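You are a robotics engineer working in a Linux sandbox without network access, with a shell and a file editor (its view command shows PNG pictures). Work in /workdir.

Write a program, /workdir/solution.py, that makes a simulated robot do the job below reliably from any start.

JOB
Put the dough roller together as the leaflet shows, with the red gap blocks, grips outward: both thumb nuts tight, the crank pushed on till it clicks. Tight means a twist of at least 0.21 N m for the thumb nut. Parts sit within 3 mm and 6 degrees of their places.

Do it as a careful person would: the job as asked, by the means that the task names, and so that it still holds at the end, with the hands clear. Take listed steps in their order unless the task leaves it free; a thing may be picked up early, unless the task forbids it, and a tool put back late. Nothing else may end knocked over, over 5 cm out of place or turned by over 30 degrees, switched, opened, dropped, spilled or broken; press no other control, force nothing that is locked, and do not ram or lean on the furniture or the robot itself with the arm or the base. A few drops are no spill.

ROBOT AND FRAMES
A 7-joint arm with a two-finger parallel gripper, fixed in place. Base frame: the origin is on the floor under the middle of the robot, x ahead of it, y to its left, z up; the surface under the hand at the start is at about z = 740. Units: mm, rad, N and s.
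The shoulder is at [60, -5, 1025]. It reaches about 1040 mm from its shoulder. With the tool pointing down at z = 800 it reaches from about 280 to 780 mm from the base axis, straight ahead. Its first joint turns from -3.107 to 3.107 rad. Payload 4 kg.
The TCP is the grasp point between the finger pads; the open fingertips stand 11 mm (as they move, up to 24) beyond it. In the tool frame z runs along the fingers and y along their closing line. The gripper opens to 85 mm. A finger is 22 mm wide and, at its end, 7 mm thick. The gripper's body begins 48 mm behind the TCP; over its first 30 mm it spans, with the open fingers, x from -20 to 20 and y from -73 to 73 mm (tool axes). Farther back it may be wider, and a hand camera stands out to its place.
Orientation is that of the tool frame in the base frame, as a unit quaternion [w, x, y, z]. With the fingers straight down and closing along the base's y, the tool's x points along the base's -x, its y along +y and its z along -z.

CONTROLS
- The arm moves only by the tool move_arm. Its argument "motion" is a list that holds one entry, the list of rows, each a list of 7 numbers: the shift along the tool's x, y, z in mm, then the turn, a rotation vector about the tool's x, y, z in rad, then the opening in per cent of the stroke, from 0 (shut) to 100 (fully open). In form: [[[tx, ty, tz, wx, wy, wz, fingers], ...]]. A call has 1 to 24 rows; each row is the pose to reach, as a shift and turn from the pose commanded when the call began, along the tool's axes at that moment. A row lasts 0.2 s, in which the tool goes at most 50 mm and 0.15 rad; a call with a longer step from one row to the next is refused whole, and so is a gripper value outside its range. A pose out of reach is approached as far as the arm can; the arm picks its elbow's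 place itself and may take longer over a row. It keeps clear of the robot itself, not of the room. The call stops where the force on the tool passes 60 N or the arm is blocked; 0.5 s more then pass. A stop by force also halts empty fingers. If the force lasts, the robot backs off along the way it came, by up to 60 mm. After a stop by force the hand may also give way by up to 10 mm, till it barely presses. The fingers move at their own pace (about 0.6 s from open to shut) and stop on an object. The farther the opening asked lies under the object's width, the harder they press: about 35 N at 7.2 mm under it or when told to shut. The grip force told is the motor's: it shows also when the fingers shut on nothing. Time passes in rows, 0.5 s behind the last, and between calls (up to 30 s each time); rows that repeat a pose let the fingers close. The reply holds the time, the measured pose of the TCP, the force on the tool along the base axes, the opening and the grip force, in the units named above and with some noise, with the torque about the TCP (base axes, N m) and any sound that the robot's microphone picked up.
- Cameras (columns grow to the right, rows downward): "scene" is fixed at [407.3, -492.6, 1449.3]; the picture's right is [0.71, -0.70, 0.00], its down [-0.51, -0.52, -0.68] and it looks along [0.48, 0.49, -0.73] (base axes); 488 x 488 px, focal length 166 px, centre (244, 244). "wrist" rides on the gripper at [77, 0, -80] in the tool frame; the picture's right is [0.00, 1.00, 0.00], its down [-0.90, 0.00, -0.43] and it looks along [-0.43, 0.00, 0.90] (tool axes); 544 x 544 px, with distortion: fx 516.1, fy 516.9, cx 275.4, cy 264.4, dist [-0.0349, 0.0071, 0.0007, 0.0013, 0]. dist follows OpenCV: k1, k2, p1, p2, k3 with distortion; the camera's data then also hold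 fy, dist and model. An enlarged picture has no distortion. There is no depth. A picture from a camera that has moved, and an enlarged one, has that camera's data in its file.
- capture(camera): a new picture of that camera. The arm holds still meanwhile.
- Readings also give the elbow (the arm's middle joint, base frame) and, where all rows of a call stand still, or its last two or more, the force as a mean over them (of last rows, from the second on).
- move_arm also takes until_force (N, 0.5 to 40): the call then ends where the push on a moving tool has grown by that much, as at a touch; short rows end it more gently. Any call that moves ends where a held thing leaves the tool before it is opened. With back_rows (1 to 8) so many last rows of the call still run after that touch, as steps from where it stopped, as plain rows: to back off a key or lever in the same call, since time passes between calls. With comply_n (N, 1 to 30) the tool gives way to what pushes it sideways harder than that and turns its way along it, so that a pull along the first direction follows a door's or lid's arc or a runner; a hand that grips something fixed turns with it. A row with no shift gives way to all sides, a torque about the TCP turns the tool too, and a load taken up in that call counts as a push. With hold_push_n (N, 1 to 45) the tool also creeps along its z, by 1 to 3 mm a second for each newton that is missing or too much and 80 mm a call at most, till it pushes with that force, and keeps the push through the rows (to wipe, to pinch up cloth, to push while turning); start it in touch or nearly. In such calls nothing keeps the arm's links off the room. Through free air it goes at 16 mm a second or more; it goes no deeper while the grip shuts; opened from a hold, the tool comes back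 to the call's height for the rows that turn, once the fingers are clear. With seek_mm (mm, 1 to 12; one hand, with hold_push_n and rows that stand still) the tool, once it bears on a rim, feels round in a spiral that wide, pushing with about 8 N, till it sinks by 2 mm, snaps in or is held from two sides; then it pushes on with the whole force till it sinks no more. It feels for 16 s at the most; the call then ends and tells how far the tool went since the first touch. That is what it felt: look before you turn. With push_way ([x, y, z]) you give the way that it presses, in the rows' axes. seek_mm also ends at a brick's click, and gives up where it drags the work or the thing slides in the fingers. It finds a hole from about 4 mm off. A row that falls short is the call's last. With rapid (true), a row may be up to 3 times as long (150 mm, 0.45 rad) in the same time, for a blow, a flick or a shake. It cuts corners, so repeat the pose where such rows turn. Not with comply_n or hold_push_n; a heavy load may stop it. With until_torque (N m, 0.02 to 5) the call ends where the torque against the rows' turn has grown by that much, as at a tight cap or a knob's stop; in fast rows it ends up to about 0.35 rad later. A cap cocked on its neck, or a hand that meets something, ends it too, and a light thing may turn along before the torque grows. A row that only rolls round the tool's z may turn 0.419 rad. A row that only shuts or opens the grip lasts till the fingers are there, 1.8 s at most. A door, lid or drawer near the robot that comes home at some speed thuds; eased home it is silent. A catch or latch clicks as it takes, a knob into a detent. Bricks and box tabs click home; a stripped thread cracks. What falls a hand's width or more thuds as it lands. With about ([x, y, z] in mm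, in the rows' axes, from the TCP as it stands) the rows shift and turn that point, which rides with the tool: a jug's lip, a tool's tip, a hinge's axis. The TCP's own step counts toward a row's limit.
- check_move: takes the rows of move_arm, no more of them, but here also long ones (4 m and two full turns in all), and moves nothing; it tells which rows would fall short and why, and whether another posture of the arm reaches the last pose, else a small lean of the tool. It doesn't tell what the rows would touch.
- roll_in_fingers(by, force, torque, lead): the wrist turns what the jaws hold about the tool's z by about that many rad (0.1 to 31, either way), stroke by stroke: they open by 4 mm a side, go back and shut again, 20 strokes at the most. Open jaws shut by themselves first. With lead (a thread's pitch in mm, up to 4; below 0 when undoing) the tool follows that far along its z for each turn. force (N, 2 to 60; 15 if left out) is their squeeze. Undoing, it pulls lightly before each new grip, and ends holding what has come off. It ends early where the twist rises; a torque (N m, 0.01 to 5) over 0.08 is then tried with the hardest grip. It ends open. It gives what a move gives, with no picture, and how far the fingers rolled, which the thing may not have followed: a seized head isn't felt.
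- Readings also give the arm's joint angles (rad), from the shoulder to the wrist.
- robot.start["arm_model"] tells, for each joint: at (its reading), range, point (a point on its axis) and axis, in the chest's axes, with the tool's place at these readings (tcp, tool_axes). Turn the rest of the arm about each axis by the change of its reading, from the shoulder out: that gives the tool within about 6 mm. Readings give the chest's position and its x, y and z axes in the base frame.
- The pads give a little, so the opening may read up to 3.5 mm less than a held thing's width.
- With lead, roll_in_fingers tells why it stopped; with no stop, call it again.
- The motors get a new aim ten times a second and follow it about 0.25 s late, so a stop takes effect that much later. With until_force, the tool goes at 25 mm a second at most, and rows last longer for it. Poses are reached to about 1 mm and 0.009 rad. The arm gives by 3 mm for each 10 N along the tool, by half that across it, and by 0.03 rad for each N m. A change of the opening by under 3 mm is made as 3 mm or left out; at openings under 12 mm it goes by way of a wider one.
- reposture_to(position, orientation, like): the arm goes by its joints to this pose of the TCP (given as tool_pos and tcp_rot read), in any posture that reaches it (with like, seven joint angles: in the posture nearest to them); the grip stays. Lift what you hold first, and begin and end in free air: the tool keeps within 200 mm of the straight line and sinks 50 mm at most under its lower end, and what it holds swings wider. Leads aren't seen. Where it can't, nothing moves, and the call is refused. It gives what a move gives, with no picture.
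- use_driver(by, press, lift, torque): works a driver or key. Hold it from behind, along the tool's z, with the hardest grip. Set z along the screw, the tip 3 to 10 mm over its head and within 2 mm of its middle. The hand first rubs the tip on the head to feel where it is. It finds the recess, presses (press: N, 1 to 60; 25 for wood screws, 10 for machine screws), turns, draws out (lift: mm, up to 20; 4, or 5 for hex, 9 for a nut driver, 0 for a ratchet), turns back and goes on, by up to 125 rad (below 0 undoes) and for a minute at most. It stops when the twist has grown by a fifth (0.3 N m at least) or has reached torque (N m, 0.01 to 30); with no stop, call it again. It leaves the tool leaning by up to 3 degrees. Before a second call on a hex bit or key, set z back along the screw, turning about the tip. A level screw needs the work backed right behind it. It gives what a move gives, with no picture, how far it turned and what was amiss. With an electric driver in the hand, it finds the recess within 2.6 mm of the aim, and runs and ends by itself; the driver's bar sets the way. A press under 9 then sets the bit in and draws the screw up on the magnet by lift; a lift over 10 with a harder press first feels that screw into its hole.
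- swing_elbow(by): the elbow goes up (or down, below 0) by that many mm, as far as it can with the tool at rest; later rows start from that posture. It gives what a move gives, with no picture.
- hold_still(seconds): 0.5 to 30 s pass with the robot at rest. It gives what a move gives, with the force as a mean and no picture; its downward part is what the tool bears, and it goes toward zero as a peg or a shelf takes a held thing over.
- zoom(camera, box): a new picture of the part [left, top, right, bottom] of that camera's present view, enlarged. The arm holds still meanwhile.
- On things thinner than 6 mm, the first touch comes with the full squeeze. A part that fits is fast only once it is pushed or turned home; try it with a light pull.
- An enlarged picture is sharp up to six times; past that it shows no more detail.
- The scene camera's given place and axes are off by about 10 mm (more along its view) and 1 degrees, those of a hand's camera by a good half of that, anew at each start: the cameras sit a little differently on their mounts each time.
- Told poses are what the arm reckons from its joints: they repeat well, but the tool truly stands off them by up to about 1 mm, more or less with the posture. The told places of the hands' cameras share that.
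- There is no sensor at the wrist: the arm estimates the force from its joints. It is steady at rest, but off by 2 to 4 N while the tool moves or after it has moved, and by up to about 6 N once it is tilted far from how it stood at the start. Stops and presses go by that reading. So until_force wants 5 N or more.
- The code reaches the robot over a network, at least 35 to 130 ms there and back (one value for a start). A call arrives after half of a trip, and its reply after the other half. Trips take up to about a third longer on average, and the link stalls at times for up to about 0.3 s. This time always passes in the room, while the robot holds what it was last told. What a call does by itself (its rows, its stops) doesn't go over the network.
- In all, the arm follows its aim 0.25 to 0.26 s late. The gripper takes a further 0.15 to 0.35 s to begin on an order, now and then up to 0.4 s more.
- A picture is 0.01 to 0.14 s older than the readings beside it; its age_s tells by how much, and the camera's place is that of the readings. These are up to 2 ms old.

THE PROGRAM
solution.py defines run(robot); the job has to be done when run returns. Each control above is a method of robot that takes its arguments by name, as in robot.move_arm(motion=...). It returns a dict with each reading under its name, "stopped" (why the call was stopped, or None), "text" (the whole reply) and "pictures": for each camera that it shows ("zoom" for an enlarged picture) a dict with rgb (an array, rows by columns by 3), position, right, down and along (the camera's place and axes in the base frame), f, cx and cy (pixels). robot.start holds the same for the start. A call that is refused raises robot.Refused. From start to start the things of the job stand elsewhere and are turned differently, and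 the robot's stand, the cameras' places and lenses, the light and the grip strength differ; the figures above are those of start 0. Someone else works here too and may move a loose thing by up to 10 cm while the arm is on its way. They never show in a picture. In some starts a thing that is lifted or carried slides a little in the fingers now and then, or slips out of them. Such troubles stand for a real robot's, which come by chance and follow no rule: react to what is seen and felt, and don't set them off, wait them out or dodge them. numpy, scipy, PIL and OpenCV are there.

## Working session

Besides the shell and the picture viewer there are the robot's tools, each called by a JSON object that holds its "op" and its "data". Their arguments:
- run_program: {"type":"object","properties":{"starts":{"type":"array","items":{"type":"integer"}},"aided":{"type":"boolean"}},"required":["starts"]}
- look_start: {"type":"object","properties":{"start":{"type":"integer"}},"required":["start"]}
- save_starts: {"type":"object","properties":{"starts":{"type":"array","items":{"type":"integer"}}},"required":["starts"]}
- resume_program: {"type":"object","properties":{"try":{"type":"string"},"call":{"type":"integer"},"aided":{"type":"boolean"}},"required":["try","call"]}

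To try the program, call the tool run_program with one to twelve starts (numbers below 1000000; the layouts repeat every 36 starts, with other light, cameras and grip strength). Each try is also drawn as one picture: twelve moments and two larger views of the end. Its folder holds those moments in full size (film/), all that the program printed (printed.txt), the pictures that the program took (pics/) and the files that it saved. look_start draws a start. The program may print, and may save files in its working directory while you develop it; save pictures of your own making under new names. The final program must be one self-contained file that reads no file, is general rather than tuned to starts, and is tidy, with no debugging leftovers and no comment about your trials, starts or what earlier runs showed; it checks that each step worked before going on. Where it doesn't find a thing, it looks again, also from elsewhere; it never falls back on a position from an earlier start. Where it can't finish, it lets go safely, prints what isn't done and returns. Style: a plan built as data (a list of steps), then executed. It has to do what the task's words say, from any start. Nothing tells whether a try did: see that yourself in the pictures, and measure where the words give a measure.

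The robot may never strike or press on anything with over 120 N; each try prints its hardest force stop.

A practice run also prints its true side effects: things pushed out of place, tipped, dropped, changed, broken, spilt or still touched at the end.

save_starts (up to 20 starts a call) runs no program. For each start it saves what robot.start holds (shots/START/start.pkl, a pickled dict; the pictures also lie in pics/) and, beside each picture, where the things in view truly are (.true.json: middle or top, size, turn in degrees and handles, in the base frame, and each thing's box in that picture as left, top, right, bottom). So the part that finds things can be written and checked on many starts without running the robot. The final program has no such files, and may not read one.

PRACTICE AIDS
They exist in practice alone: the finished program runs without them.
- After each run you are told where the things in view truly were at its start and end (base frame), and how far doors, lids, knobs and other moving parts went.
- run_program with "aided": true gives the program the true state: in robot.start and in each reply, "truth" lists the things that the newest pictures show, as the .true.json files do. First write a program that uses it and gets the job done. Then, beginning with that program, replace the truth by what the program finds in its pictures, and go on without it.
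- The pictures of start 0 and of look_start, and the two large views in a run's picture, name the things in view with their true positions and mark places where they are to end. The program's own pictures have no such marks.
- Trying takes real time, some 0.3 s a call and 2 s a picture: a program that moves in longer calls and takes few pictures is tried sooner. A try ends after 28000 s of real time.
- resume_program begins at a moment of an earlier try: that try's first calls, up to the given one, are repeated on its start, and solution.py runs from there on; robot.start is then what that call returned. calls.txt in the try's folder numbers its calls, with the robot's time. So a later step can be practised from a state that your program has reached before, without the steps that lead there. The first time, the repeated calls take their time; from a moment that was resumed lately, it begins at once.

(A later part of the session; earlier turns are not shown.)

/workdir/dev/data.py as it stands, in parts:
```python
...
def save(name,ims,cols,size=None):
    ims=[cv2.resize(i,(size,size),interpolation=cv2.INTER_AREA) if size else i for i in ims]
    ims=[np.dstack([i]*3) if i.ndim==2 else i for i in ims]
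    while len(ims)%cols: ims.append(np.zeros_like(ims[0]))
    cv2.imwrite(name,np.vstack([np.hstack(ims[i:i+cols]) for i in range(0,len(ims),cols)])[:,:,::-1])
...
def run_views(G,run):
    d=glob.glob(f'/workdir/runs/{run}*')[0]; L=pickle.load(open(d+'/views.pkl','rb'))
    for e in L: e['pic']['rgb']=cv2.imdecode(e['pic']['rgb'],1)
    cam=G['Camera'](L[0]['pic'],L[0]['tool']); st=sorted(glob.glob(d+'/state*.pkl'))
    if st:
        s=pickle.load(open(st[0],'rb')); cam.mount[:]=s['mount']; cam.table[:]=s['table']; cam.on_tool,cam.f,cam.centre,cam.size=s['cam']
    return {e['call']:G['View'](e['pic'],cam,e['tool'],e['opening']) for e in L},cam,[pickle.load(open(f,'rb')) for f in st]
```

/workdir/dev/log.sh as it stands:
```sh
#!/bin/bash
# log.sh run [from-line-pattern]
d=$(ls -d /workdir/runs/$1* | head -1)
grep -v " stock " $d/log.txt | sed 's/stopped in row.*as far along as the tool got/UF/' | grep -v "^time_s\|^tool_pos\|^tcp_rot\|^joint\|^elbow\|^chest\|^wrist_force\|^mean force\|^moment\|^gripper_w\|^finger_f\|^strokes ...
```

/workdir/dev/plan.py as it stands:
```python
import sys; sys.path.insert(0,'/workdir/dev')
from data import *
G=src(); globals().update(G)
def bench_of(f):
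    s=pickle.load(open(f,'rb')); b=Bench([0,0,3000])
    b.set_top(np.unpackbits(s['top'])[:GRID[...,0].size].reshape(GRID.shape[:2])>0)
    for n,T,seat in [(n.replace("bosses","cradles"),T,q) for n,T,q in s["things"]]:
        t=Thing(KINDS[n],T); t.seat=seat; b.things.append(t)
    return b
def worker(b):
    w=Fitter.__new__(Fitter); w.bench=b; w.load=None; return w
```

```bash
cd /workdir && cat src/d_search.py src/d_things.py
```

```text
# ---------------------------------------------------------------- searching pictures for a shape

BINS = 8


def edge_map(view):
    """Thin edges of a picture, and the direction of their normals in bins."""
    dx, dy = (cv2.Sobel(view.tones, cv2.CV_32F, *order, scale=0.125) for order in ((1, 0), (0, 1)))
    xx, yy, xy = (cv2.GaussianBlur((a * b).sum(2), (0, 0), 0.7) for a, b in ((dx, dx), (dy, dy), (dx, dy)))
    way = 0.5 * np.arctan2(2 * xy, xx - yy)
    slope = np.sqrt((xx + yy + np.hypot(xx - yy, 2 * xy)) / 2)
    gx, gy = (100 * 16 * slope * f(way) for f in (np.cos, np.sin))
    edges = cv2.Canny(gx.astype(np.int16), gy.astype(np.int16), 16 * 2.2, 16 * 4.0, L2gradient=True) > 0
    return edges, way * BINS / np.pi


class Evidence:
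    """What one view says for a shape's edge (by direction) or its inside at each pixel."""

    def __init__(self, view, tint, free, tolerance):
        self.view = view
        edges, way = view.edges
        maps = []
        for k in range(BINS):
            alike = edges & free & (np.abs((way - k + BINS / 2) % BINS - BINS / 2) < 1)
            near = np.exp(-0.5 * (cv2.distanceTransform((~alike).astype(np.uint8), cv2.DIST_L2, 3) / tolerance) ** 2)
            maps.append(near - 0.7 * cv2.blur(near, (int(12 * tolerance),) * 2))
        maps.append(view.tinted(tint) if tint else np.zeros_like(maps[0]))
        self.maps = (np.array(maps) * free).astype(np.float32).ravel()
        self.free = free.ravel()

    def tally(self, shape, T, shifts):
        """Sums of evidence and counts of seen points, for edges and inside, with the shape shifted from T."""
        view = self.view
        points, tangents, bounding = shape.outline(apply(inv(T), view.eye), coarse=True)
        back = inv(view.camera)
        world = apply(T, points)
        along = view.pixels(world + tangents @ T[:3, :3].T) - view.pixels(world)
        layer = np.r_[np.round(np.arctan2(along[:, 0], -along[:, 1]) * BINS / np.pi).astype(int) % BINS,
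                      np.full(len(shape.core), BINS)]
        local = apply(back @ T, np.vstack([points, shape.core])).astype(np.float32)
        moves = (shifts @ back[:3, :3].T).astype(np.float32)
        zoom = np.float32(view.f) / np.maximum(local[:, 2] + moves[:, 2:], np.float32(20))
        column, row = (np.clip((local[:, k] + moves[:, k:k + 1]) * zoom + np.float32(view.centre[k] + 0.5), 0, view.size - 1)
                       .astype(np.int32) for k in (0, 1))
        index = row * view.size + column
        weights = np.zeros((len(local), 2), np.float32)
        weights[:len(points), 0] = np.where(bounding, 1, 0.4) / max(np.where(bounding, 1, 0.4).sum(), 1)
        weights[len(points):, 1] = 1 / len(shape.core)
        return np.array([self.maps[index + layer * view.size ** 2] @ weights, self.free[index] @ weights])


def resting(shape, up, level, yaw, place):
    """The shape with its direction `up` upward, its lowest point on that level and its middle over the place."""
    T = turn(Z, yaw) @ swing(np.asarray(up, float), Z)
    middle = apply(T, shape.middle)
    return shift(place[0] - middle[0], place[1] - middle[1], level - lowest(shape, T)) @ T


def overlaps(shape, T, others):
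    """Whether a good part of the shape would lie inside another thing, or it would be one that is known already."""
    return any((other.distance(apply(inv(U) @ T, shape.core)) < 0).mean() > 0.3
               or other is shape and np.linalg.norm(apply(T, shape.middle) - apply(U, shape.middle)) < 0.8 * shape.radius
               for other, U in others)


def search(views, kind, rests, place, span, others, masks, keep):
    """The likeliest poses of a kind of thing within `span` mm of a place, outside the outlines of `masks`."""
    shape = kind.shape
    step = float(np.clip(shape.radius / 20, 1.8, 7))
    ticks = np.arange(-int(span / step), int(span / step) + 1) * step
    shifts = np.array([(x, y, 0) for x in ticks for y in ticks])
    turns = np.linspace(0, kind.period, int(np.radians(kind.period) * shape.radius / (2.4 * step)) + 1, endpoint=False)
    views = [v for v in views if v.inside(v.pixels(place), -0.7 * (span + shape.radius) * v.scale(place))]
    evidence = [Evidence(v, kind.tint, ~v.covered(masks), max(0.8 * step * v.scale(place), 1.5)) for v in views]
    found = []
    for (up, level), yaw in itertools.product(rests, turns if evidence else ()):
        T = resting(shape, up, level, yaw, place)
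        sums, seen = sum(e.tally(shape, T, shifts) for e in evidence)
        score = (sums / (seen + 0.35)) @ (1, 0.5)
        found.append((score.max(), shift(shifts[score.argmax()]) @ T))
    best = []
    for _, T in sorted(found, key=lambda entry: -entry[0]):
        new = all(np.abs(apply(T, shape.corners) - apply(U, shape.corners)).max() > 4 * step for U in best)
        if new and not overlaps(shape, T, others):
            best.append(T)
            if len(best) == keep:
                break
    return best


def search_in_hand(view, kind, held):
    """The likeliest poses of a held thing that may have slid and turned between the pads."""
    ticks = np.arange(-18, 18.1, 1.5)
    shifts = np.array([(x, 0, z) for x in ticks for z in ticks]) @ view.tool[:3, :3].T
    pinched = view.tool @ shift(0, 0, fingertip(view.opening) - 8)
    evidence = Evidence(view, kind.tint, ~view.covered(), 1.2 * view.scale(pinched[:3, 3]))
    found = []
    for degrees in range(-36, 37, 3):
        T = pinched @ turn(Y, degrees) @ inv(pinched) @ view.tool @ held
        sums, seen = evidence.tally(kind.shape, T, shifts)
        score = (sums / (seen + 0.2)) @ (1, 0.5)
        found.append((score.max(), shift(shifts[score.argmax()]) @ T))
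    return [T for _, T in sorted(found, key=lambda entry: -entry[0])[:8]]


def find_pads(views):
    """Shifts the camera on its mount till the pads lie where these views show them."""
    ticks = np.arange(-20, 21.0)
    shifts = np.array(list(itertools.product(ticks, ticks, ticks[::2])))
    score = 0
    for view in views:
        evidence, shape = Evidence(view, None, np.ones((view.size, view.size), bool), 4), pad_shape(view.opening)
        parts = np.array_split(shifts @ view.camera[:3, :3].T, 8)
        score += np.concatenate([evidence.tally(shape, view.tool, part)[0, :, 0] for part in parts])
    mount = views[0].mount
    mount[:] = mount @ shift(-shifts[score.argmax()])
    calibrate(mount, views, reaches=(2, 1.2, 0.8, 0.6))


def merit(views, kind, T, others):
    """How well the pictures bear out the thing at this pose: by its edges, less its share of the wrong colour."""
    edges = agreement(views, kind.shape, T, others)
    if kind.tint is None:
        return edges
    points, right, seen = apply(T, kind.shape.core), 0, 0
    for view in views:
        pixels = view.pixels(points)
        column, row = pixels[view.inside(pixels) & ~view.hidden(points, others)].round().astype(int).T
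        right, seen = right + view.tinted(kind.tint)[row, column].sum(), seen + len(row)
    return edges * min(0.3 + right / (seen + 0.1), 1)


def colour_overlap(view, kind, T, zone):
    """How well the thing's outline and its colour coincide within a zone of the picture."""
    tint, inside = view.tinted(kind.tint) * zone, view.silhouette(kind.shape, T) & zone
    return (tint * inside).sum() / max(np.maximum(tint, inside).sum(), 1)


def locate(views, kind, rests, place, span, others=(), masks=None, keep=5):
    """The best fitting pose of a kind of thing near a place, and its merit."""
    finds = []
    for T in search(views, kind, rests, place, span, others, others if masks is None else masks, keep):
        showing = [v for v in views if v.inside(v.pixels(apply(T, kind.shape.corners))).any()]
        wide = np.clip(kind.shape.radius / 8, 3, 12)
        T = fit(showing, kind.shape, T, others, (wide, 0.6 * wide, 2, 1.2, 0.8), level_prior(T, 6, 8))
        finds.append((merit(showing, kind, T, others), T))
    return best_of(finds)


# ---------------------------------------------------------------- kinds of things, and finding them

def ramp(value, none, full):
    return np.clip((value - none) / (full - none), 0, 1)


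def green(view):
    _, warm, yellow = view.hues()
    return ramp(warm, -0.38, -0.55) * ramp(yellow, -0.55, -0.42)


def red(view):
    return ramp(view.hues()[1], 0.35, 0.6)


def blue(view):
    return ramp(view.hues()[2], -0.5, -0.65)


def brass(view):
    light, _, yellow = view.hues()
    return np.maximum(ramp(yellow, 0.3, 0.5), 0.6 * ramp(light, 0.42, 0.5))


def beech(view):
    _, warm, yellow = view.hues()
    return ramp(warm + yellow, 0.13, 0.24) * ramp(warm, 0.45, 0.35) * ramp(yellow, 0.4, 0.3)


def grey(view):
    _, warm, yellow = view.hues()
    return ramp(yellow, -0.08, -0.2) * ramp(yellow, -0.6, -0.45) * ramp(warm, -0.5, -0.38) * ramp(warm, 0, -0.1)


def busy(view, width=2):
    return cv2.dilate(view.edges[0].astype(np.float32), np.ones((width, width), np.uint8))


def wooden(view):
    _, warm, yellow = view.hues()
    return (np.abs(warm) < 0.15) & (np.abs(yellow) < 0.12)


def paper(view):
    return ramp(view.hues()[2], -0.06, -0.14)


def tipped(rolls, pitches=(0,)):
    """A thing's directions that point up when it is rolled and pitched by these angles."""
    return [(turn(Y, pitch) @ turn(X, roll))[2, :3] for roll in rolls for pitch in pitches]


def lying(ups, levels=(TABLE, BOARD)):
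    return list(itertools.product(ups, levels))


# sign: what marks likely places; tint: its colour, if that is steady; period: the turn after which it looks the same;
# rests: the usual ways it lies, as (its direction that points up, the level of its lowest point);
# askew: the directions that may point up where it has fallen on other things; sure: a merit that ends a search
Kind = namedtuple("Kind", "name shape sign tint period rests askew sure", defaults=[(), 0.46])
BLOCK_UPS = [Z, Y, -Y, -Z, X, -X, unit([1, 0, 1.2]), unit([-1, 0, 1.2])]
ROLLER_ASKEW, FLAT_ASKEW = tipped([0], range(-50, 51, 10)), tipped(range(0, 181, 12), range(-24, 25, 12))
KINDS = {kind.name: kind for kind in (
    Kind("leaflet", LEAFLET, green, paper, 360, lying([Z], [TABLE]), sure=0.62),
    Kind("frame", FRAME, green, green, 360, lying([Z], [TABLE])),
    Kind("bridge", BRIDGE, green, green, 360, lying(tipped([0, 29, 75, 180])), FLAT_ASKEW),
    Kind("board", BOARD_SHAPE, busy, None, 180, lying([Z], [TABLE]), sure=0.58),
    Kind("cradles", CRADLES, None, None, 360, []),
    Kind("wooden roller", WOOD, beech, beech, 180, lying([Z]), ROLLER_ASKEW),
    Kind("steel roller", STEEL, grey, grey, 360, lying([Z]), ROLLER_ASKEW, 0.4),
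    Kind("red block", RED, red, red, 360, lying(BLOCK_UPS), [X, -X, *tipped(range(0, 360, 30), range(-60, 61, 30))]),
    Kind("blue block", BLUE, blue, blue, 360, lying([Z, Y, -Y])),
    Kind("thumb nut", NUT, brass, brass, 360, lying(tipped([0, 45, 90, 180])), tipped(range(0, 181, 20))),
    Kind("crank", CRANK, grey, grey, 360, lying([Z, -Z]), tipped(range(0, 360, 20), range(-40, 41, 20))),
    Kind("feed table", FEED, busy, None, 360, lying(tipped([0, *range(42, 123, 10), 180])), FLAT_ASKEW, 0.52))}
CELL = 8
GRID = np.stack(np.meshgrid(np.arange(150, 1100, CELL), np.arange(-750, 750, CELL), [0], indexing="ij"), -1)[:, :, 0]


def from_above(views, sign, levels, others=()):
    """The views' mean of a sign over the grid's cells, at each of the levels."""
    amount, looks = 0, 0.3
    for view in views:
        free = (~view.covered(others)).astype(np.float32)
        pixels = np.vstack([view.pixels(GRID + level * Z) for level in levels]).astype(np.float32)
        amount += cv2.remap(cv2.blur(sign(view).astype(np.float32) * free, (5, 5)), pixels, None, cv2.INTER_LINEAR)
        looks += cv2.remap(free, pixels, None, cv2.INTER_LINEAR)
    return (amount / looks).reshape(len(levels), *GRID.shape[:2])


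def table_top(views):
    """The grid's cells that lie well inside the table's rim."""
    wood = cv2.erode((from_above(views, wooden, [TABLE])[0] > 0.5).astype(np.uint8), np.ones((3, 3), np.uint8))
    cv2.fillConvexPoly(wood, cv2.convexHull(cv2.findNonZero(wood)), 1)
    return cv2.erode(wood, np.ones((5, 5), np.uint8)) > 0


def likely_places(views, kind, levels, others, top, count):
    """Places over the table where the views show most of the kind's sign, the likeliest first."""
    shape = kind.shape
    layers = from_above(views, lambda v: kind.sign(v) * busy(v, 9), levels, others)
    amount = np.array([cv2.GaussianBlur(layer * (top | (shape is LEAFLET)), (0, 0), 0.4 * shape.radius / CELL) for layer in layers])
    places = []
    while len(places) < count and amount.max() > 0.005:
        layer, *cell = np.unravel_index(amount.argmax(), amount.shape)
        places.append(GRID[tuple(cell)] + levels[layer] * Z)
        amount[:, np.linalg.norm((GRID - places[-1])[..., :2], axis=2) < max(0.8 * shape.radius, 25)] = 0
    return places


def best_of(finds, enough=1):
    """The (merit, pose) of most merit, or the first with enough."""
    best = (0, None)
    for found in finds:
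        best = found if found[0] > best[0] else best
        if best[0] > enough:
            break
    return best


def find(views, kind, others, top):
    """The best fitting pose of a kind of thing that lies as usual anywhere in the views, and its merit."""
    span = max(0.65 * kind.shape.radius, 20)
    places = likely_places(views, kind, [TABLE + 10 + kind.shape.high[2] / 3], others, top, 8)
    return best_of((locate(views, kind, kind.rests, place, span, others, keep=3) for place in places), kind.sure)


def find_askew(views, kind, others, masks, top):
    """The same for a thing that may lie on others, at any height and slant."""
    shape, finds = kind.shape, []
    rises = [resting(shape, up, 0, 0, (0, 0))[2] @ np.r_[shape.middle, 1] for up in kind.askew]
    for place in likely_places(views, kind, np.arange(TABLE + 10, TABLE + 160, 8), masks, top, 2):
        levels = place[2] + np.linspace(-1, 0.5, 4) * np.clip(shape.radius / 3, 8, 20)
        rests = [(up, level - rise) for up, rise in zip(kind.askew, rises) for level in levels if level - rise > TABLE - 8]
        finds.append(locate(views, kind, rests, place, max(0.6 * shape.radius, 16), others, masks, keep=10))
    return best_of(finds)
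```

```bash
cd /workdir && grep -E "^(33[0-9]|36[0-5]) " runs/023_start130/replies.txt | grep -E "roll_in|^36" | cut -c1-620; echo; for d in runs/02[0-3]_*; do echo -n "$(basename $d): "; grep -E "at seat\? thumb|rolled [-0-9]|fingers rolled" $d/log.txt | sed -E 's/.*at seat\? thumb nut ([0-9.]+) ([-0-9.]+) .*/[seat \2]/; s/.* rolled ([-0-9.]+) time.*/s\1/; s/fingers rolled: ([0-9.]+)/r\1/' | tr '\n' ' '; echo; done
```

```text
360 move_arm {} time_s: 664.1 | tool_pos: [765.6, -79.5, 918.3] | tcp_rot: [0.005, 0.993, -0.106, 0.041] | wrist_force: [-0.7, -2.6, -1.5] | moment: [0.34, -0.09, 0.0] | gripper_width: 30.0 | finger_force: 31.3 | joint angles: [-0.096, 1.077, 0.061, 0.487, -0.045, 1.499, -0.089] | elbow: [428.0, -41.1, 1224.0] | joints allow a turn about the tool's z of: [3.142, -3.316] | chest position: [0.2, 0.0, 1024.8] | chest axes: [[1.0, 0.0, 0.0], [0.0, 1.0, 0.0], [0.0, 0.0, 1.0]]
361 move_arm {'until_force': 7} time_s: 665.6 | tool_pos: [765.4, -80.3, 905.0] | tcp_rot: [0.006, 0.993, -0.106, 0.041] | wrist_force: [-0.3, -1.8, -0.8] | moment: [0.03, -0.11, 0.05] | gripper_width: 30.0 | finger_force: 31.5 | joint angles: [-0.096, 1.077, 0.061, 0.527, -0.044, 1.457, -0.087] | elbow: [428.0, -41.1, 1224.0] | joints allow a turn about the tool's z of: [3.142, -3.316] | chest position: [0.2, 0.0, 1024.8] | chest axes: [[1.0, 0.0, 0.0], [0.0, 1.0, 0.0], [0.0, 0.0, 1.0]] | stopped in row 5: the force on the tool changed by as much as was asked; the commanded pose now lies on the row's line, as fa
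362 roll_in_fingers {'by': 31, 'force': 20, 'torque': 0.36, 'lead': 1.25} time_s: 726.1 | tool_pos: [766.2, -80.5, 901.6] | tcp_rot: [0.033, -0.146, 0.989, -0.013] | wrist_force: [-1.3, -0.7, 0.5] | mean force: [-1.42, -0.77, 0.03] | moment: [0.15, -0.09, -0.03] | gripper_width: 45.2 | finger_force: 0.1 | joint angles: [-0.026, 1.101, 0.394, 0.503, -0.351, 1.499, -2.635] | elbow: [436.0, -15.7, 1213.0] | chest position: [0.2, 0.0, 1024.8] | chest axes: [[1.0, 0.0, 0.0], [0.0, 1.0, 0.0], [0.0, 0.0, 1.0]] | fingers rolled: 12.671 | strokes: 6
363 roll_in_fingers {'by': 31, 'force': 20, 'torque': 0.36, 'lead': 1.25} time_s: 785.7 | tool_pos: [762.9, -79.4, 897.4] | tcp_rot: [0.033, 0.166, 0.986, -0.007] | wrist_force: [-1.2, -1.3, 0.0] | mean force: [-1.22, -1.08, 0.09] | moment: [0.03, -0.1, 0.11] | gripper_width: 44.0 | finger_force: 0.1 | joint angles: [0.154, 1.265, 1.485, 0.555, -1.337, 1.717, -3.061] | elbow: [460.0, 50.9, 1145.0] | chest position: [0.2, 0.0, 1024.8] | chest axes: [[1.0, 0.0, 0.0], [0.0, 1.0, 0.0], [0.0, 0.0, 1.0]] | fingers rolled: 5.096 | strokes: 6
364 roll_in_fingers {'by': 31, 'force': 20, 'torque': 0.36, 'lead': 1.25} time_s: 823.6 | tool_pos: [766.3, -81.5, 897.2] | tcp_rot: [0.006, -0.672, 0.74, -0.026] | wrist_force: [-2.1, -2.5, 1.1] | mean force: [-1.19, -1.9, 1.13] | moment: [-0.18, -0.15, 0.05] | gripper_width: 44.0 | finger_force: 0.1 | joint angles: [0.058, 1.189, 0.946, 0.435, -0.841, 1.63, -1.372] | elbow: [452.0, 14.0, 1176.8] | chest position: [0.2, -0.1, 1024.8] | chest axes: [[1.0, 0.0, 0.0], [0.0, 1.0, 0.0001], [0.0, -0.0001, 1.0]] | fingers rolled: 3.072 | strokes: 4 | stopped: the twist at the wrist rose to the torque asked for
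365 move_arm {} time_s: 824.6 | tool_pos: [766.9, -80.4, 897.9] | tcp_rot: [0.006, -0.672, 0.74, -0.026] | wrist_force: [-0.9, -1.3, 2.1] | mean force: [-1.49, -2.02, 1.64] | moment: [-0.04, -0.2, 0.08] | gripper_width: 48.0 | finger_force: 0.0 | joint angles: [0.056, 1.19, 0.944, 0.429, -0.841, 1.634, -1.374] | elbow: [451.9, 14.0, 1176.2] | joints allow a turn about the tool's z of: [1.745, -4.538] | chest position: [0.2, 0.0, 1024.8] | chest axes: [[1.0, 0.0, 0.0], [0.0, 1.0, 0.0], [0.0, 0.0, 1.0]]

020_start36: 
020_start38: s5.08 r16.93 s2.78 r15.708 s1.98 r5.515 [seat 0.29] s4.16 r16.755 s2.25 r12.566 s2.06 r8.308 [seat 0.07] 
020_start41: 
020_start43: s4.62 r15.184 s1.51 r15.708 s1.31 r6.946 [seat -0.33] s5.54 r15.184 s3.34 r15.708 s3.24 r6.964 [seat 0.12] 
020_start52: 
020_start58: 
021_start72: s5.65 r16.406 s3.56 r15.708 s3.05 r5.62 [seat -0.04] s6.11 r16.93 s3.92 r15.708 s3.53 r5.166 [seat 0.93] 
021_start77: s5.03 r15.882 s2.93 r15.708 s2.12 r5.62 [seat 0.40] s5.54 r16.232 s3.15 r15.708 s2.25 r5.62 [seat 1.02] 
021_start78: 
021_start80: s2.59 r14.661 s0.88 r11.659 s0.48 r11.519 [seat 0.34] s4.35 r15.184 s1.95 r15.708 s1.65 r6.964 [seat 0.55] 
021_start84: s4.79 r16.057 s2.89 r15.708 s1.99 r5.62 [seat 0.20] s5.22 r15.708 s2.61 r15.708 s1.05 r6.51 [seat 0.38] 
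021_start86: s4.42 r15.184 s2.01 r12.566 s1.70 r9.652 [seat 0.33] s3.76 r15.533 s1.06 r12.566 s1.25 r9.634 [seat 0.45] 
021_start88: s5.74 r15.882 s4.93 r12.566 s4.53 r9.652 [seat 0.28] s4.55 r14.661 s1.55 r15.708 s1.54 r7.243 [seat 0.20] 
021_start94: s5.97 r14.661 s3.77 r12.566 s1.57 r10.542 [seat 1.02] s5.14 r15.359 s2.23 r15.533 s1.87 r6.946 [seat -0.04] 
022_start78: s4.25 r16.232 s1.85 r15.708 s1.74 r5.62 [seat 0.76] s7.04 r16.581 s6.23 r12.566 s7.02 r8.308 [seat 1.49] 
022_start80: s3.36 r14.661 s0.86 r15.708 s0.16 r7.069 [seat 0.23] s3.87 r15.184 s2.16 r15.708 s1.86 r6.964 [seat 0.82] 
022_start84: s5.75 r15.708 s3.72 r12.566 s1.90 r9.652 [seat 0.60] s4.35 r15.708 s1.85 r15.708 s0.35 r6.493 [seat 0.61] 
022_start86: s4.07 r14.835 s2.08 r12.566 s1.41 r10.105 [seat 0.20] s3.87 r15.533 s1.47 r12.566 s1.26 r9.652 [seat 0.94] 
023_start116: s5.97 r14.486 s3.88 r15.882 s3.47 r7.418 [seat 0.41] s6.02 r15.184 s4.42 r12.566 s2.13 r10.105 [seat 1.11] 
023_start130: s4.35 r15.359 s1.95 r12.566 s0.45 r9.652 [seat 0.35] s4.18 r12.671 s-0.01 r5.096 s-0.32 r3.072 [seat 2.98] [seat 2.35] 
023_start89: s3.95 r16.406 s1.96 r12.566 s0.78 r8.744 [seat 0.41] s4.68 r15.184 s2.67 r12.392 s1.58 r10.542 [seat 0.87] 
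023_start90: s5.02 r16.057 s3.42 r12.566 s3.13 r8.744 [seat -0.19] s3.66 r16.406 s1.76 r15.708 s1.67 r5.62 [seat 0.09] 
023_start91: 
023_start92: s4.79 r15.533 s1.19 r15.708 s0.48 r6.51 [seat 1.60] s5.97 r16.232 s3.26 r12.566 s2.66 r8.762 [seat 1.64] 
023_start93: s4.48 r15.708 s1.58 r15.708 s0.68 r6.493 [seat 0.18] s5.55 r15.01 s2.45 r15.708 s1.04 r6.946 [seat -0.33] 
023_start95: s3.62 r16.232 s0.72 r15.708 s0.82 r5.62 [seat -0.26] s1.97 r16.057 s1.83 r2.251 [seat 4.09] [seat 3.18] s0.77 r15.708 s1.17 r3.368 [seat -0.21] 
023_start96: s5.29 r15.184 s1.88 r15.708 s1.69 r6.964 [seat 1.45] s6.73 r15.708 s3.93 r15.708 s2.43 r6.493 [seat 1.12] 
023_start97: s3.87 r16.406 s1.66 r12.741 s0.76 r8.762 [seat 0.57] s3.82 r16.406 s0.61 r15.708 s1.01 r5.76 [seat -0.47] 
```

```bash
cd /workdir && ls runs/023_start92/ | tr '\n' ' ' | cut -c1-900; cat dev/data.py; cat src/c_edges.py
```

```text
calls.txt film film.png hand.pkl log.txt ov0035.jpg ov0038.jpg ov0044.jpg ov0054.jpg ov0062.jpg ov0065.jpg ov0068.jpg ov0071.jpg ov0078.jpg ov0089.jpg ov0098.jpg ov0101.jpg ov0104.jpg ov0107.jpg ov0113.jpg ov0123.jpg ov0131.jpg ov0135.jpg ov0138.jpg ov0141.jpg ov0147.jpg ov0194.jpg ov0197.jpg ov0203.jpg ov0213.jpg ov0221.jpg ov0224.jpg ov0227.jpg ov0230.jpg ov0236.jpg ov0246.jpg ov0254.jpg ov0257.jpg ov0260.jpg ov0263.jpg ov0269.jpg ov0279.jpg ov0290.jpg ov0293.jpg ov0296.jpg ov0299.jpg ov0305.jpg ov0315.jpg ov0326.jpg ov0329.jpg ov0366.jpg ov0372.jpg ov0375.jpg pics printed.txt replies.txt solution.py state0032.pkl state0065.pkl state0101.pkl state0135.pkl state0224.pkl state0257.pkl state0293.pkl state0329.pkl views.pkl 
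import pickle,glob,sys,os
os.environ['OMP_NUM_THREADS']='1'
import numpy as np, cv2
def starts():
    out={}
    for f in sorted(glob.glob('/workdir/runs/01[1-3]_start*/data.pkl')): out[int(f.split('start')[1].split('/')[0])]=f
    return out
def load(s):
    d=pickle.load(open(starts()[s],'rb'))
    for e in d['log']: e['pic']['rgb']=cv2.imdecode(e['pic']['rgb'],1)
    return d
def save(name,ims,cols,size=None):
    ims=[cv2.resize(i,(size,size),interpolation=cv2.INTER_AREA) if size else i for i in ims]
    ims=[np.dstack([i]*3) if i.ndim==2 else i for i in ims]
    while len(ims)%cols: ims.append(np.zeros_like(ims[0]))
    cv2.imwrite(name,np.vstack([np.hstack(ims[i:i+cols]) for i in range(0,len(ims),cols)])[:,:,::-1])
def src(*names):
    g={}
    for n in names or sorted(os.path.basename(f) for f in glob.glob('/workdir/src/*.py')):
        f=glob.glob(f'/workdir/src/{n}*')[0]; exec(compile(open(f).read(),f,'exec'),g)
    return g
def draw(G,view,things,scale=1,others=(),own=False,im=None):
    im=cv2.resize(np.ascontiguousarray(view.rgb),None,fx=scale,fy=scale,interpolation=cv2.INTER_CUBIC) if im is None else im
    for shape,T in things:
        m=G['Match'](view,shape,T,others,1,own)
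        for p,b in zip(m.pixels,m.bounding):
            p=(p+0.5)*scale-0.5
            cv2.circle(im,tuple(np.round(p*8).astype(int)),8,(255,0,255) if b else (0,255,255),-1,cv2.LINE_AA,3)
    return im
def run_views(G,run):
    d=glob.glob(f'/workdir/runs/{run}*')[0]; L=pickle.load(open(d+'/views.pkl','rb'))
    for e in L: e['pic']['rgb']=cv2.imdecode(e['pic']['rgb'],1)
    cam=G['Camera'](L[0]['pic'],L[0]['tool']); st=sorted(glob.glob(d+'/state*.pkl'))
    if st:
        s=pickle.load(open(st[0],'rb')); cam.mount[:]=s['mount']; cam.table[:]=s['table']; cam.on_tool,cam.f,cam.centre,cam.size=s['cam']
    return {e['call']:G['View'](e['pic'],cam,e['tool'],e['opening']) for e in L},cam,[pickle.load(open(f,'rb')) for f in st]


# ---------------------------------------------------------------- fitting shapes to pictures

def told_pose(picture):
    u, _, vt = np.linalg.svd(np.c_[picture["right"], picture["down"], picture["along"]])
    return pose(u @ vt, picture["position"])


class Camera:
    """What is learnt of the hand camera: its error on the mount, and the table's tones in its pictures."""

    def __init__(self, picture, tool):
        self.mount, self.table = np.eye(4), np.zeros(3, np.float32)
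        self.on_tool = inv(tool) @ told_pose(picture)
        self.f, self.centre, self.size = picture["f"], np.array([picture["cx"], picture["cy"]]), len(picture["rgb"])

    def window(self, tool, point, radius):
        """The square of the picture that holds a ball round the point."""
        local = apply(inv(tool @ self.on_tool @ self.mount), point)
        half = min(self.f * radius / max(local[2], 1), self.size / 2)
        middle = np.clip(self.f * local[:2] / max(local[2], 1) + self.centre, half, self.size - half)
        return np.clip([*(middle - half), *(middle + half)], 0, self.size).tolist()


class View:
    """An undistorted picture of the hand camera."""

    def __init__(self, picture, camera, tool, opening):
        self.rgb = np.asarray(picture["rgb"])
        self.size = self.rgb.shape[0]
        self.f, self.centre = picture["f"], np.array([picture["cx"], picture["cy"]]) - 0.5
        self.told = told_pose(picture)
        self.mount, self.table, self.tool, self.opening = camera.mount, camera.table, tool, opening
        self.hand, self.tints = [(fingers(opening), tool)], {}
        log = np.log(cv2.GaussianBlur(self.rgb.astype(np.float32), (0, 0), 0.8) + 12)
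        r, g, b = log.transpose(2, 0, 1)
        self.tones = np.dstack([(r + g + b) / 3, 1.5 * (r - g), 1.2 * (g - b)])

    @property
    def camera(self):
        return self.told @ self.mount

    @property
    def eye(self):
        return self.camera[:3, 3]

    def pixels(self, points):
        local = apply(inv(self.camera), points)
        return self.f * local[..., :2] / np.maximum(local[..., 2:], 1) + self.centre

    def ray(self, pixels):
        flat = (np.asarray(pixels, float) - self.centre) / self.f
        return unit(np.concatenate([flat, np.ones_like(flat[..., :1])], -1) @ self.camera[:3, :3].T)

    def on_level(self, pixels, z):
        ray = self.ray(pixels)
        return self.eye + ray * ((z - self.eye[2]) / np.minimum(ray[..., 2:], -0.05))

    def scale(self, point):
        """Pixels per mm at a point."""
        return self.f / max(apply(inv(self.camera), point)[2], 20)

    def inside(self, pixels, margin=3):
        return ((pixels > margin) & (pixels < self.size - 1 - margin)).all(-1)

    def hidden(self, points, others=()):
        out = np.zeros(len(points), bool)
        for things, grow in ((self.hand, 1.5), (others, 0.3)):
            for shape, T in things:
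                back = inv(T)
                out |= shape.hides(apply(back, self.eye), apply(back, points), grow)
        return out

    def shows(self, shape, T, others):
        """Whether a fair part of the shape would be seen at this pose."""
        points = apply(T, shape.core)
        return (self.inside(self.pixels(points)) & ~self.hidden(points, others)).mean() > 0.25

    def silhouette(self, shape, T):
        mask = np.zeros((self.size, self.size), np.uint8)
        for solid in shape.solids:
            corners = np.clip(self.pixels(apply(T, solid.corners)), -5000, 5000)
            cv2.fillConvexPoly(mask, cv2.convexHull(np.round(corners * 4).astype(np.int32)), 1, shift=2)
        return mask > 0

    def covered(self, others=()):
        """The pixels that the hand and these things take up (of a board, its rim), and the picture's rim."""
        mask = np.ones((self.size, self.size), np.uint8)
        mask[1:-1, 1:-1] = 0
        for shape, T in [*self.hand, *others]:
            area = self.silhouette(shape, T).astype(np.uint8)
            mask |= area - cv2.erode(area, np.ones((7, 7), np.uint8)) if shape is BOARD_SHAPE else area
        return cv2.dilate(mask, np.ones((7, 7), np.uint8)) > 0

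    def hues(self):
        """Brightness, red over green and green over blue, each against the table's."""
        return (self.tones - self.table).transpose(2, 0, 1)

    def tinted(self, tint):
        if tint not in self.tints:
            self.tints[tint] = tint(self)
        return self.tints[tint]

    @cached_property
    def edges(self):
        return edge_map(self)


class Match:
    """A shape's edge points in one view, each paired with the likeliest picture edge within `reach` mm."""

    def __init__(self, view, shape, T, others, reach, own=False):
        points, tangents, bounding = shape.outline(apply(inv(T), view.eye))
        world, tangents = apply(T, points), tangents @ T[:3, :3].T
        pixels = view.pixels(world)
        along = view.pixels(world + 0.1 * tangents) - pixels
        self.scale = view.scale(apply(T, shape.middle))
        use = view.inside(pixels) & (np.linalg.norm(along, axis=1) > 0.025 * self.scale)
        use &= own | ~view.hidden(world, others)
        self.view, self.points, self.bounding = view, points[use], bounding[use]
        self.pixels, along = pixels[use], unit(along[use])
        self.normal = np.c_[-along[:, 1], along[:, 0]]
        self.found = self.strength = self.miss = np.zeros(0)
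        if use.any():
            self.pair(along, max(reach * self.scale, 2.5))

    def pair(self, along, reach):
        steps = np.arange(-int(reach) - 2, int(reach) + 3)
        line = self.pixels[:, None] + steps[:, None] * self.normal[:, None]
        profile = sum(cv2.remap(self.view.tones, (line + k * along[:, None]).astype(np.float32), None,
                                cv2.INTER_LINEAR, borderMode=cv2.BORDER_REPLICATE) for k in (-2, -1, 0, 1, 2)) / 5
        slope = np.linalg.norm(profile[:, 2:] - profile[:, :-2], axis=2) / 2
        before, here, after = slope[:, :-2], slope[:, 1:-1], slope[:, 2:]
        steps = steps[2:-2]
        peak = (here >= before) & (here > after)
        merit = peak * here / (here + 0.04) * np.exp(-0.5 * (steps / (0.6 * reach)) ** 2)
        rows, best = np.arange(len(merit)), merit.argmax(1)
        a, b, c = before[rows, best], here[rows, best], after[rows, best]
        self.miss = steps[best] + np.clip(0.5 * (a - c) / np.minimum(a - 2 * b + c, -1e-6), -0.5, 0.5)
        self.strength = peak[rows, best] * b ** 2 / (b ** 2 + 0.025 ** 2)
        self.found = (self.pixels * self.normal).sum(1) + self.miss

    def linearised(self, T):
        """Residuals in mm, and their slopes by a nudge of the shape and of the camera's mount."""
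        view, camera = self.view, self.view.camera
        world = apply(T, self.points)
        local = apply(inv(camera), world)
        depth = np.maximum(local[:, 2:], 1)
        flat = local[:, :2] / depth
        residual = ((view.f * flat + view.centre) * self.normal).sum(1) - self.found
        by_local = np.c_[self.normal, -(self.normal * flat).sum(1)] * view.f / depth / self.scale
        by_world = by_local @ camera[:3, :3].T
        return (residual / self.scale, np.c_[by_world, np.cross(world - T[:3, 3], by_world)],
                -np.c_[by_local, np.cross(local, by_local)])

    def weights(self, residual, width):
        width = max(width, 0.7 / self.scale)
        return self.strength * np.where(self.bounding, 1, 0.5) / (1 + (residual / width) ** 2) ** 2


def agreement(views, shape, T, others=(), fewest=0.15):
    """The share of the shape's visible edges that the pictures bear out; less, if under `fewest` of all are visible."""
    hit = total = 0
    for view in views:
        m = Match(view, shape, T, others, 1.2)
        weight = np.where(m.bounding, 1, 0.35)
        hit += (weight * m.strength * np.exp(-0.5 * (m.miss / max(0.45 * m.scale, 0.9)) ** 2)).sum()
        total += weight.sum()
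    return hit / max(total + 5, fewest * len(shape.marks))


def fit(views, shape, T, others=(), reaches=(5, 3, 2, 1.2, 0.8), prior=None):
    """The pose near T at which the shape's edges meet those of the pictures.

    `prior` is a pose and a 6 x 6 stiffness that holds the fit to it."""
    for reach in reaches:
        matches = [m for m in (Match(v, shape, T, others, reach) for v in views) if len(m.points)]
        for width in (0.8 * reach, 0.5 * reach, 0.3 * reach):
            H = np.diag([0.05] * 3 + [0.05 * shape.radius ** 2] * 3)
            g = np.zeros(6)
            for m in matches:
                residual, J, _ = m.linearised(T)
                w = m.weights(residual, width)
                H, g = H + (J.T * w) @ J, g + J.T @ (w * residual)
            if prior is not None:
                H, g = H + prior[1], g + prior[1] @ offset(prior[0], T)
            T = nudged(T, -np.linalg.solve(H, g))
    return T


def near(T, mm, degrees, axes=np.eye(4)):
    """A prior that holds a pose about that closely, along and about each of the axes."""
    spread = np.r_[np.broadcast_to(mm, 3), np.radians(np.broadcast_to(degrees, 3))]
    both = np.kron(np.eye(2), axes[:3, :3])
    return T, both @ np.diag(4 / spread ** 2) @ both.T


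def level_prior(T, mm, degrees):
    """A prior that holds only a pose's height and lean."""
    return near(T, (1e3, 1e3, mm), (degrees, degrees, 1e3))


def calibrate(mount, pad_views, views=(), shape=None, T=np.eye(4), reaches=(9, 8, 6, 5, 4, 3, 2, 1.2, 0.8, 0.6)):
    """Corrects `mount` in place, by the pads in some views and by a level thing in others; gives that thing's pose."""
    held, stiffness = level_prior(T, 1.5, 0.15)
    loose = np.diag([0.03] * 3 + [0.1 / 0.002 ** 2] * 3)
    for reach in reaches:
        matches = [(Match(v, shape, T, (), reach), None) for v in views]
        matches += [(Match(v, pad_shape(v.opening), v.tool, (), min(reach, 2), own=True), v.tool) for v in pad_views]
        for width in (0.8 * reach, 0.5 * reach, 0.3 * reach):
            H, g = np.diag([0.05] * 3 + [500] * 3 + [0] * 6), np.zeros(12)
            H[:6, :6] += stiffness
            H[6:, 6:] += loose
            g[:6], g[6:] = stiffness @ offset(held, T), loose @ offset(np.eye(4), mount)
            for m, fixed in matches:
                if len(m.points):
                    residual, by_pose, by_mount = m.linearised(T if fixed is None else fixed)
                    J, w = np.c_[by_pose * (fixed is None), by_mount], m.weights(residual, width)
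                    H, g = H + (J.T * w) @ J, g + J.T @ (w * residual)
            step = -np.linalg.solve(H, g)
            T = nudged(T, step[:6])
            mount[:] = mount @ nudged(np.eye(4), step[6:])
    return T
```

```bash
cd /workdir && W=200 dev/log.sh 023_start95 | grep -A48 "STEP thumb nut tight on its stud, other" | cut -c1-150; grep -B2 -E "roll_in" runs/023_start95/replies.txt | grep -E "roll_in|until" | sed -E 's/\| (elbow|chest|joints allow|gripper_w|finger_f)[^|]*//g' | cut -c1-480
```

```text
 254   514s c62 STEP thumb nut tight on its stud, other side 
 260   520s c62 inspect thumb nut 0.86 <804.1 23.7 739.4 yaw-176 tilt0>
 263   520s c63 plan thumb nut site 1 width 29.50 cost 32.00 10.76 3.52 lean 3.40 4.01 roll 2.49 14.58 early 0 open 47.50 47.50 tries 0 2 chain 1
 266   524s c63 before grasp 0.59 [-0.0 -0.1 0.0 | 0.0 -0.0 -0.0]
 270   530s c63 gripped 30.00 29.80 [-0.5 -0.3 -1.2] [0.7 -0.4 -0.5 | -0.4 0.2 0.4]
 271   532s c63 lifted 30.00 [-0.9 -1.3 0.0]
 276   536s c63 in hand 0.78 [-0.2 0.0 -0.1 | -0.0 0.4 -0.0] or 0.78
 276   536s c63 frame 0.65 [0.1 0.2 0.1 | 0.0 0.0 -0.3]
 278   539s c63 fed in 5.95 [1.2 1.5 0.0] UF
 279   604s c63 rolled 1.97 time_s: 604.2
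fingers rolled: 16.057
 280   641s c63 rolled 1.83 time_s: 641.0
fingers rolled: 2.251
stopped: the twist at the wrist rose to the torque asked for
 289   650s c64 frame 0.56 [0.2 -0.4 -0.3 | -0.0 -0.0 0.1]
 289   650s c64 at seat? thumb nut 0.64 4.09 0.65
 296   662s c64 frame 0.60 [0.0 -0.2 0.1 | -0.0 -0.0 0.0]
 296   662s c64 at seat? thumb nut 0.67 3.18 0.42
 299   667s c65 before grasp 0.47 [-0.0 0.2 0.0 | -0.1 0.0 0.0]
 303   673s c65 gripped 29.10 29.60 [0.5 0.8 -0.8] [-0.2 0.5 -0.2 | 0.0 0.1 0.1]
 304   675s c65 fed in 3.17 [0.5 0.7 -0.8] UF
 305   739s c65 rolled 0.77 time_s: 738.6
fingers rolled: 15.708
 306   776s c65 rolled 1.17 time_s: 776.0
fingers rolled: 3.368
stopped: the twist at the wrist rose to the torque asked for
 315   785s c65 frame 0.58 [-0.2 -0.0 -0.4 | 0.0 -0.0 0.0]
 315   785s c65 at seat? thumb nut 0.67 -0.21 0.13
 315   785s c66 STEP feed table into its sockets 
 321   794s c68 inspect feed table 0.21 <555.2 -466.1 801.5 yaw-148 tilt110>
 348   819s c75 find again feed table 0.57 <508.6 -358.1 753.5 yaw34 tilt68>
 348   819s c91 find askew feed table 0.57 <508.6 -358.1 753.5 yaw34 tilt68>
 354   849s c93 inspect feed table 0.67 <508.7 -358.3 752.8 yaw34 tilt68>
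 357   849s c93 plan feed table site 4 width 4.60 cost 0.10 3.01 2.01 lean 2.01 1.50 roll -21.25 42.99 early 2 open 22.60 22.60 tries 0 4 chain 2
 360   854s c93 before grasp 0.67 [-0.1 -0.0 0.0 | -0.0 0.0 0.1]
 364   861s c93 gripped 4.80 27.80 [-0.4 1.1 -2.1] [0.5 -0.5 -0.5 | -0.1 0.3 0.1]
 365   862s c93 lifted 4.80 [0.1 -0.6 -1.8]
 370   866s c94 in hand 0.65 [-0.5 -0.1 -0.2 | -0.0 0.2 -0.3] or 0.66
 371   869s c94 fed in -1.69 [-1.8 0.2 0.4] UF
 380   878s c97 inspect feed table 0.60 <306.5 -457.2 742.5 yaw80 tilt68>
 383   878s c97 plan feed table site 1 width 4.60 cost 0.00 6.53 4.27 lean 37.55 30.11 roll 30.84 -24.54 early 0 open 22.60 22.60 tries 0 2 chain 1
 386   886s c97 before grasp 0.80 [0.0 0.1 0.2 | -0.2 -0.5 0.2]
 390   892s c97 gripped 4.80 27.80 [0.6 0.5 0.7] [-0.2 -0.3 0.4 | -0.3 -0.0 -0.1]
 391   893s c97 lifted 4.80 [0.5 -0.5 -2.0]
 397   902s c98 in hand 0.83 [-0.1 -0.0 0.0 | -0.2 -0.0 -0.2] or 0.83
 397   902s c98 frame 0.14 [0.5 0.6 0.0 | 0.0 -0.0 -0.3]
 399   905s c98 fed in -0.06 [0.4 -0.7 1.7] None
 408   915s c98 frame 0.66 [0.2 0.6 0.2 | 0.0 0.0 -0.1]
 408   915s c99 at seat? feed table 0.72 0.19 0.19
242 move_arm {'until_force': 7} time_s: 329.2 | tool_pos: [540.7, -191.3, 905.0] | tcp_rot: [0.003, 0.994, -0.113, 0.004] | wrist_force: [0.6, 0.1, -1.3] | moment: [-0.12, 0.09, 0.17] | joint angles: [-0.408, 0.611, -0.047, 1.477, 0.035, 1.044, 0.124] | stopped in row 5: the force on the tool changed by as much as was asked; the commanded pose now lies on the row's line, as far along as the tool got
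243 roll_in_fingers {'by': 31, 'force': 20, 'torque': 0.36, 'lead': 1.25} time_s: 393.1 | tool_pos: [542.5, -190.9, 902.2] | tcp_rot: [0.002, 0.366, 0.931, -0.01] | wrist_force: [-0.4, -0.7, 0.4] | mean force: [-0.39, -0.67, 0.35] | moment: [0.21, -0.14, 0.22] | joint angles: [0.164, 0.771, 0.962, 1.492, -0.639, 1.21, -3.005] | fingers rolled: 16.232 | strokes: 6
244 roll_in_fingers {'by': 31, 'force': 20, 'torque': 0.36, 'lead': 1.25} time_s: 465.6 | tool_pos: [541.9, -190.9, 899.3] | tcp_rot: [-0.002, 0.369, 0.929, -0.006] | wrist_force: [0.8, -1.9, -0.9] | mean force: [0.93, -1.87, -1.01] | moment: [0.13, 0.1, -0.09] | joint angles: [0.164, 0.785, 0.977, 1.489, -0.66, 1.225, -2.993] | fingers rolled: 15.708 | strokes: 6
245 roll_in_fingers {'by': 31, 'force': 20, 'torque': 0.36, 'lead': 1.25} time_s: 505.1 | tool_pos: [542.7, -191.3, 899.4] | tcp_rot: [-0.005, -0.253, 0.967, 0.0] | wrist_force: [0.1, 2.1, -0.4] | mean force: [-0.02, 1.97, -0.58] | moment: [-0.4, -0.15, 0.13] | joint angles: [0.005, 0.695, 0.661, 1.473, -0.442, 1.136, -1.895] | fingers rolled: 5.62 | strokes: 4 | stopped: the twist at the wrist rose to the torque asked for
278 move_arm {'until_force': 7} time_s: 539.2 | tool_pos: [635.2, -69.6, 903.5] | tcp_rot: [0.002, 0.998, 0.061, 0.033] | wrist_force: [1.2, 1.5, 0.0] | moment: [-0.32, 0.05, 0.02] | joint angles: [-0.079, 0.709, 0.089, 1.295, -0.075, 1.077, 0.3] | stopped in row 5: the force on the tool changed by as much as was asked; the commanded pose now lies on the row's line, as far along as the tool got
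279 roll_in_fingers {'by': 31, 'force': 20, 'torque': 0.36, 'lead': 1.25} time_s: 604.2 | tool_pos: [636.7, -68.9, 899.5] | tcp_rot: [0.028, 0.116, 0.993, 0.001] | wrist_force: [-0.6, 1.1, 0.1] | mean force: [-0.43, 0.95, -0.21] | moment: [-0.12, -0.31, 0.02] | joint angles: [0.281, 0.817, 0.798, 1.304, -0.607, 1.204, -2.833] | fingers rolled: 16.057 | strokes: 6
280 roll_in_fingers {'by': 31, 'force': 20, 'torque': 0.36, 'lead': 1.25} time_s: 641.0 | tool_pos: [636.8, -68.7, 899.4] | tcp_rot: [0.0, 0.936, -0.351, 0.025] | wrist_force: [0.0, -0.1, -1.0] | mean force: [-0.18, 0.01, -1.36] | moment: [0.1, -0.3, 0.02] | joint angles: [-0.023, 0.728, 0.171, 1.274, -0.115, 1.1, -0.518] | fingers rolled: 2.251 | strokes: 4 | stopped: the twist at the wrist rose to the torque asked for
304 move_arm {'until_force': 7} time_s: 674.7 | tool_pos: [637.4, -68.8, 901.1] | tcp_rot: [0.007, 0.994, -0.112, -0.005] | wrist_force: [0.5, 0.7, -0.8] | moment: [-0.17, -0.08, 0.04] | joint angles: [-0.047, 0.768, 0.133, 1.183, -0.082, 1.204, -0.051] | stopped in row 2: the force on the tool changed by as much as was asked; the commanded pose now lies on the row's line, as far along as the tool got
305 roll_in_fingers {'by': 31, 'force': 20, 'torque': 0.36, 'lead': 1.25} time_s: 738.6 | tool_pos: [638.1, -68.8, 898.7] | tcp_rot: [-0.002, 0.118, 0.993, -0.009] | wrist_force: [0.6, 0.1, 0.4] | mean force: [0.57, -0.09, 0.32] | moment: [-0.1, -0.1, 0.15] | joint angles: [0.265, 0.862, 0.801, 1.211, -0.583, 1.299, -2.876] | fingers rolled: 15.708 | strokes: 6
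306 roll_in_fingers {'by': 31, 'force': 20, 'torque': 0.36, 'lead': 1.25} time_s: 776.0 | tool_pos: [637.9, -68.8, 899.1] | tcp_rot: [0.005, 0.908, -0.419, -0.004] | wrist_force: [1.1, -0.9, -0.9] | mean force: [1.01, -0.86, -0.96] | moment: [0.07, 0.1, -0.04] | joint angles: [-0.017, 0.773, 0.199, 1.187, -0.14, 1.204, -0.651] | fingers rolled: 3.368 | strokes: 4 | stopped: the twist at the wrist rose to the torque asked for
```

```bash
cd /workdir/dev && cat > t41.py <<'E'
from plan import *
ims=[]
for run,calls in (('023_start92',None),('023_start89',None)):
    V,cam,S=run_views(G,run); ks=sorted(V); print(run,ks[:12],[k for k in ks if 325<k<470])
    ims+=[V[k].rgb for k in ks[:6] if V[k].tool[1,3]<-100]
V,cam,S=run_views(G,'023_start92'); ims+=[V[k].rgb for k in (332,335) if k in V]
V,cam,S=run_views(G,'023_start89'); ims+=[V[k].rgb for k in (427,430) if k in V]
save('/tmp/m.png',ims,4,500)
E
python t41.py
```

```text
023_start92 [4, 7, 10, 13, 16, 19, 22, 25, 28, 32, 35, 38] [326, 329, 332, 335, 338, 341, 344, 347, 350, 353, 356, 359, 362, 366, 372, 375, 378, 381, 384, 387, 390, 393, 416, 419, 422, 426, 429, 432, 435, 438, 441, 444, 447, 450, 453, 456, 459, 463, 466, 469]
023_start89 [4, 7, 10, 13, 16, 19, 22, 25, 28, 32, 35, 38] [327, 330, 333, 336, 339, 342, 345, 348, 351, 354, 358, 362, 365, 368, 371, 374, 377, 380, 383, 387, 391, 394, 397, 400, 403, 406, 409, 412, 415, 418, 421, 424, 427, 430, 433, 436, 439, 443, 446, 449, 452, 455, 458, 461, 464, 467]
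```

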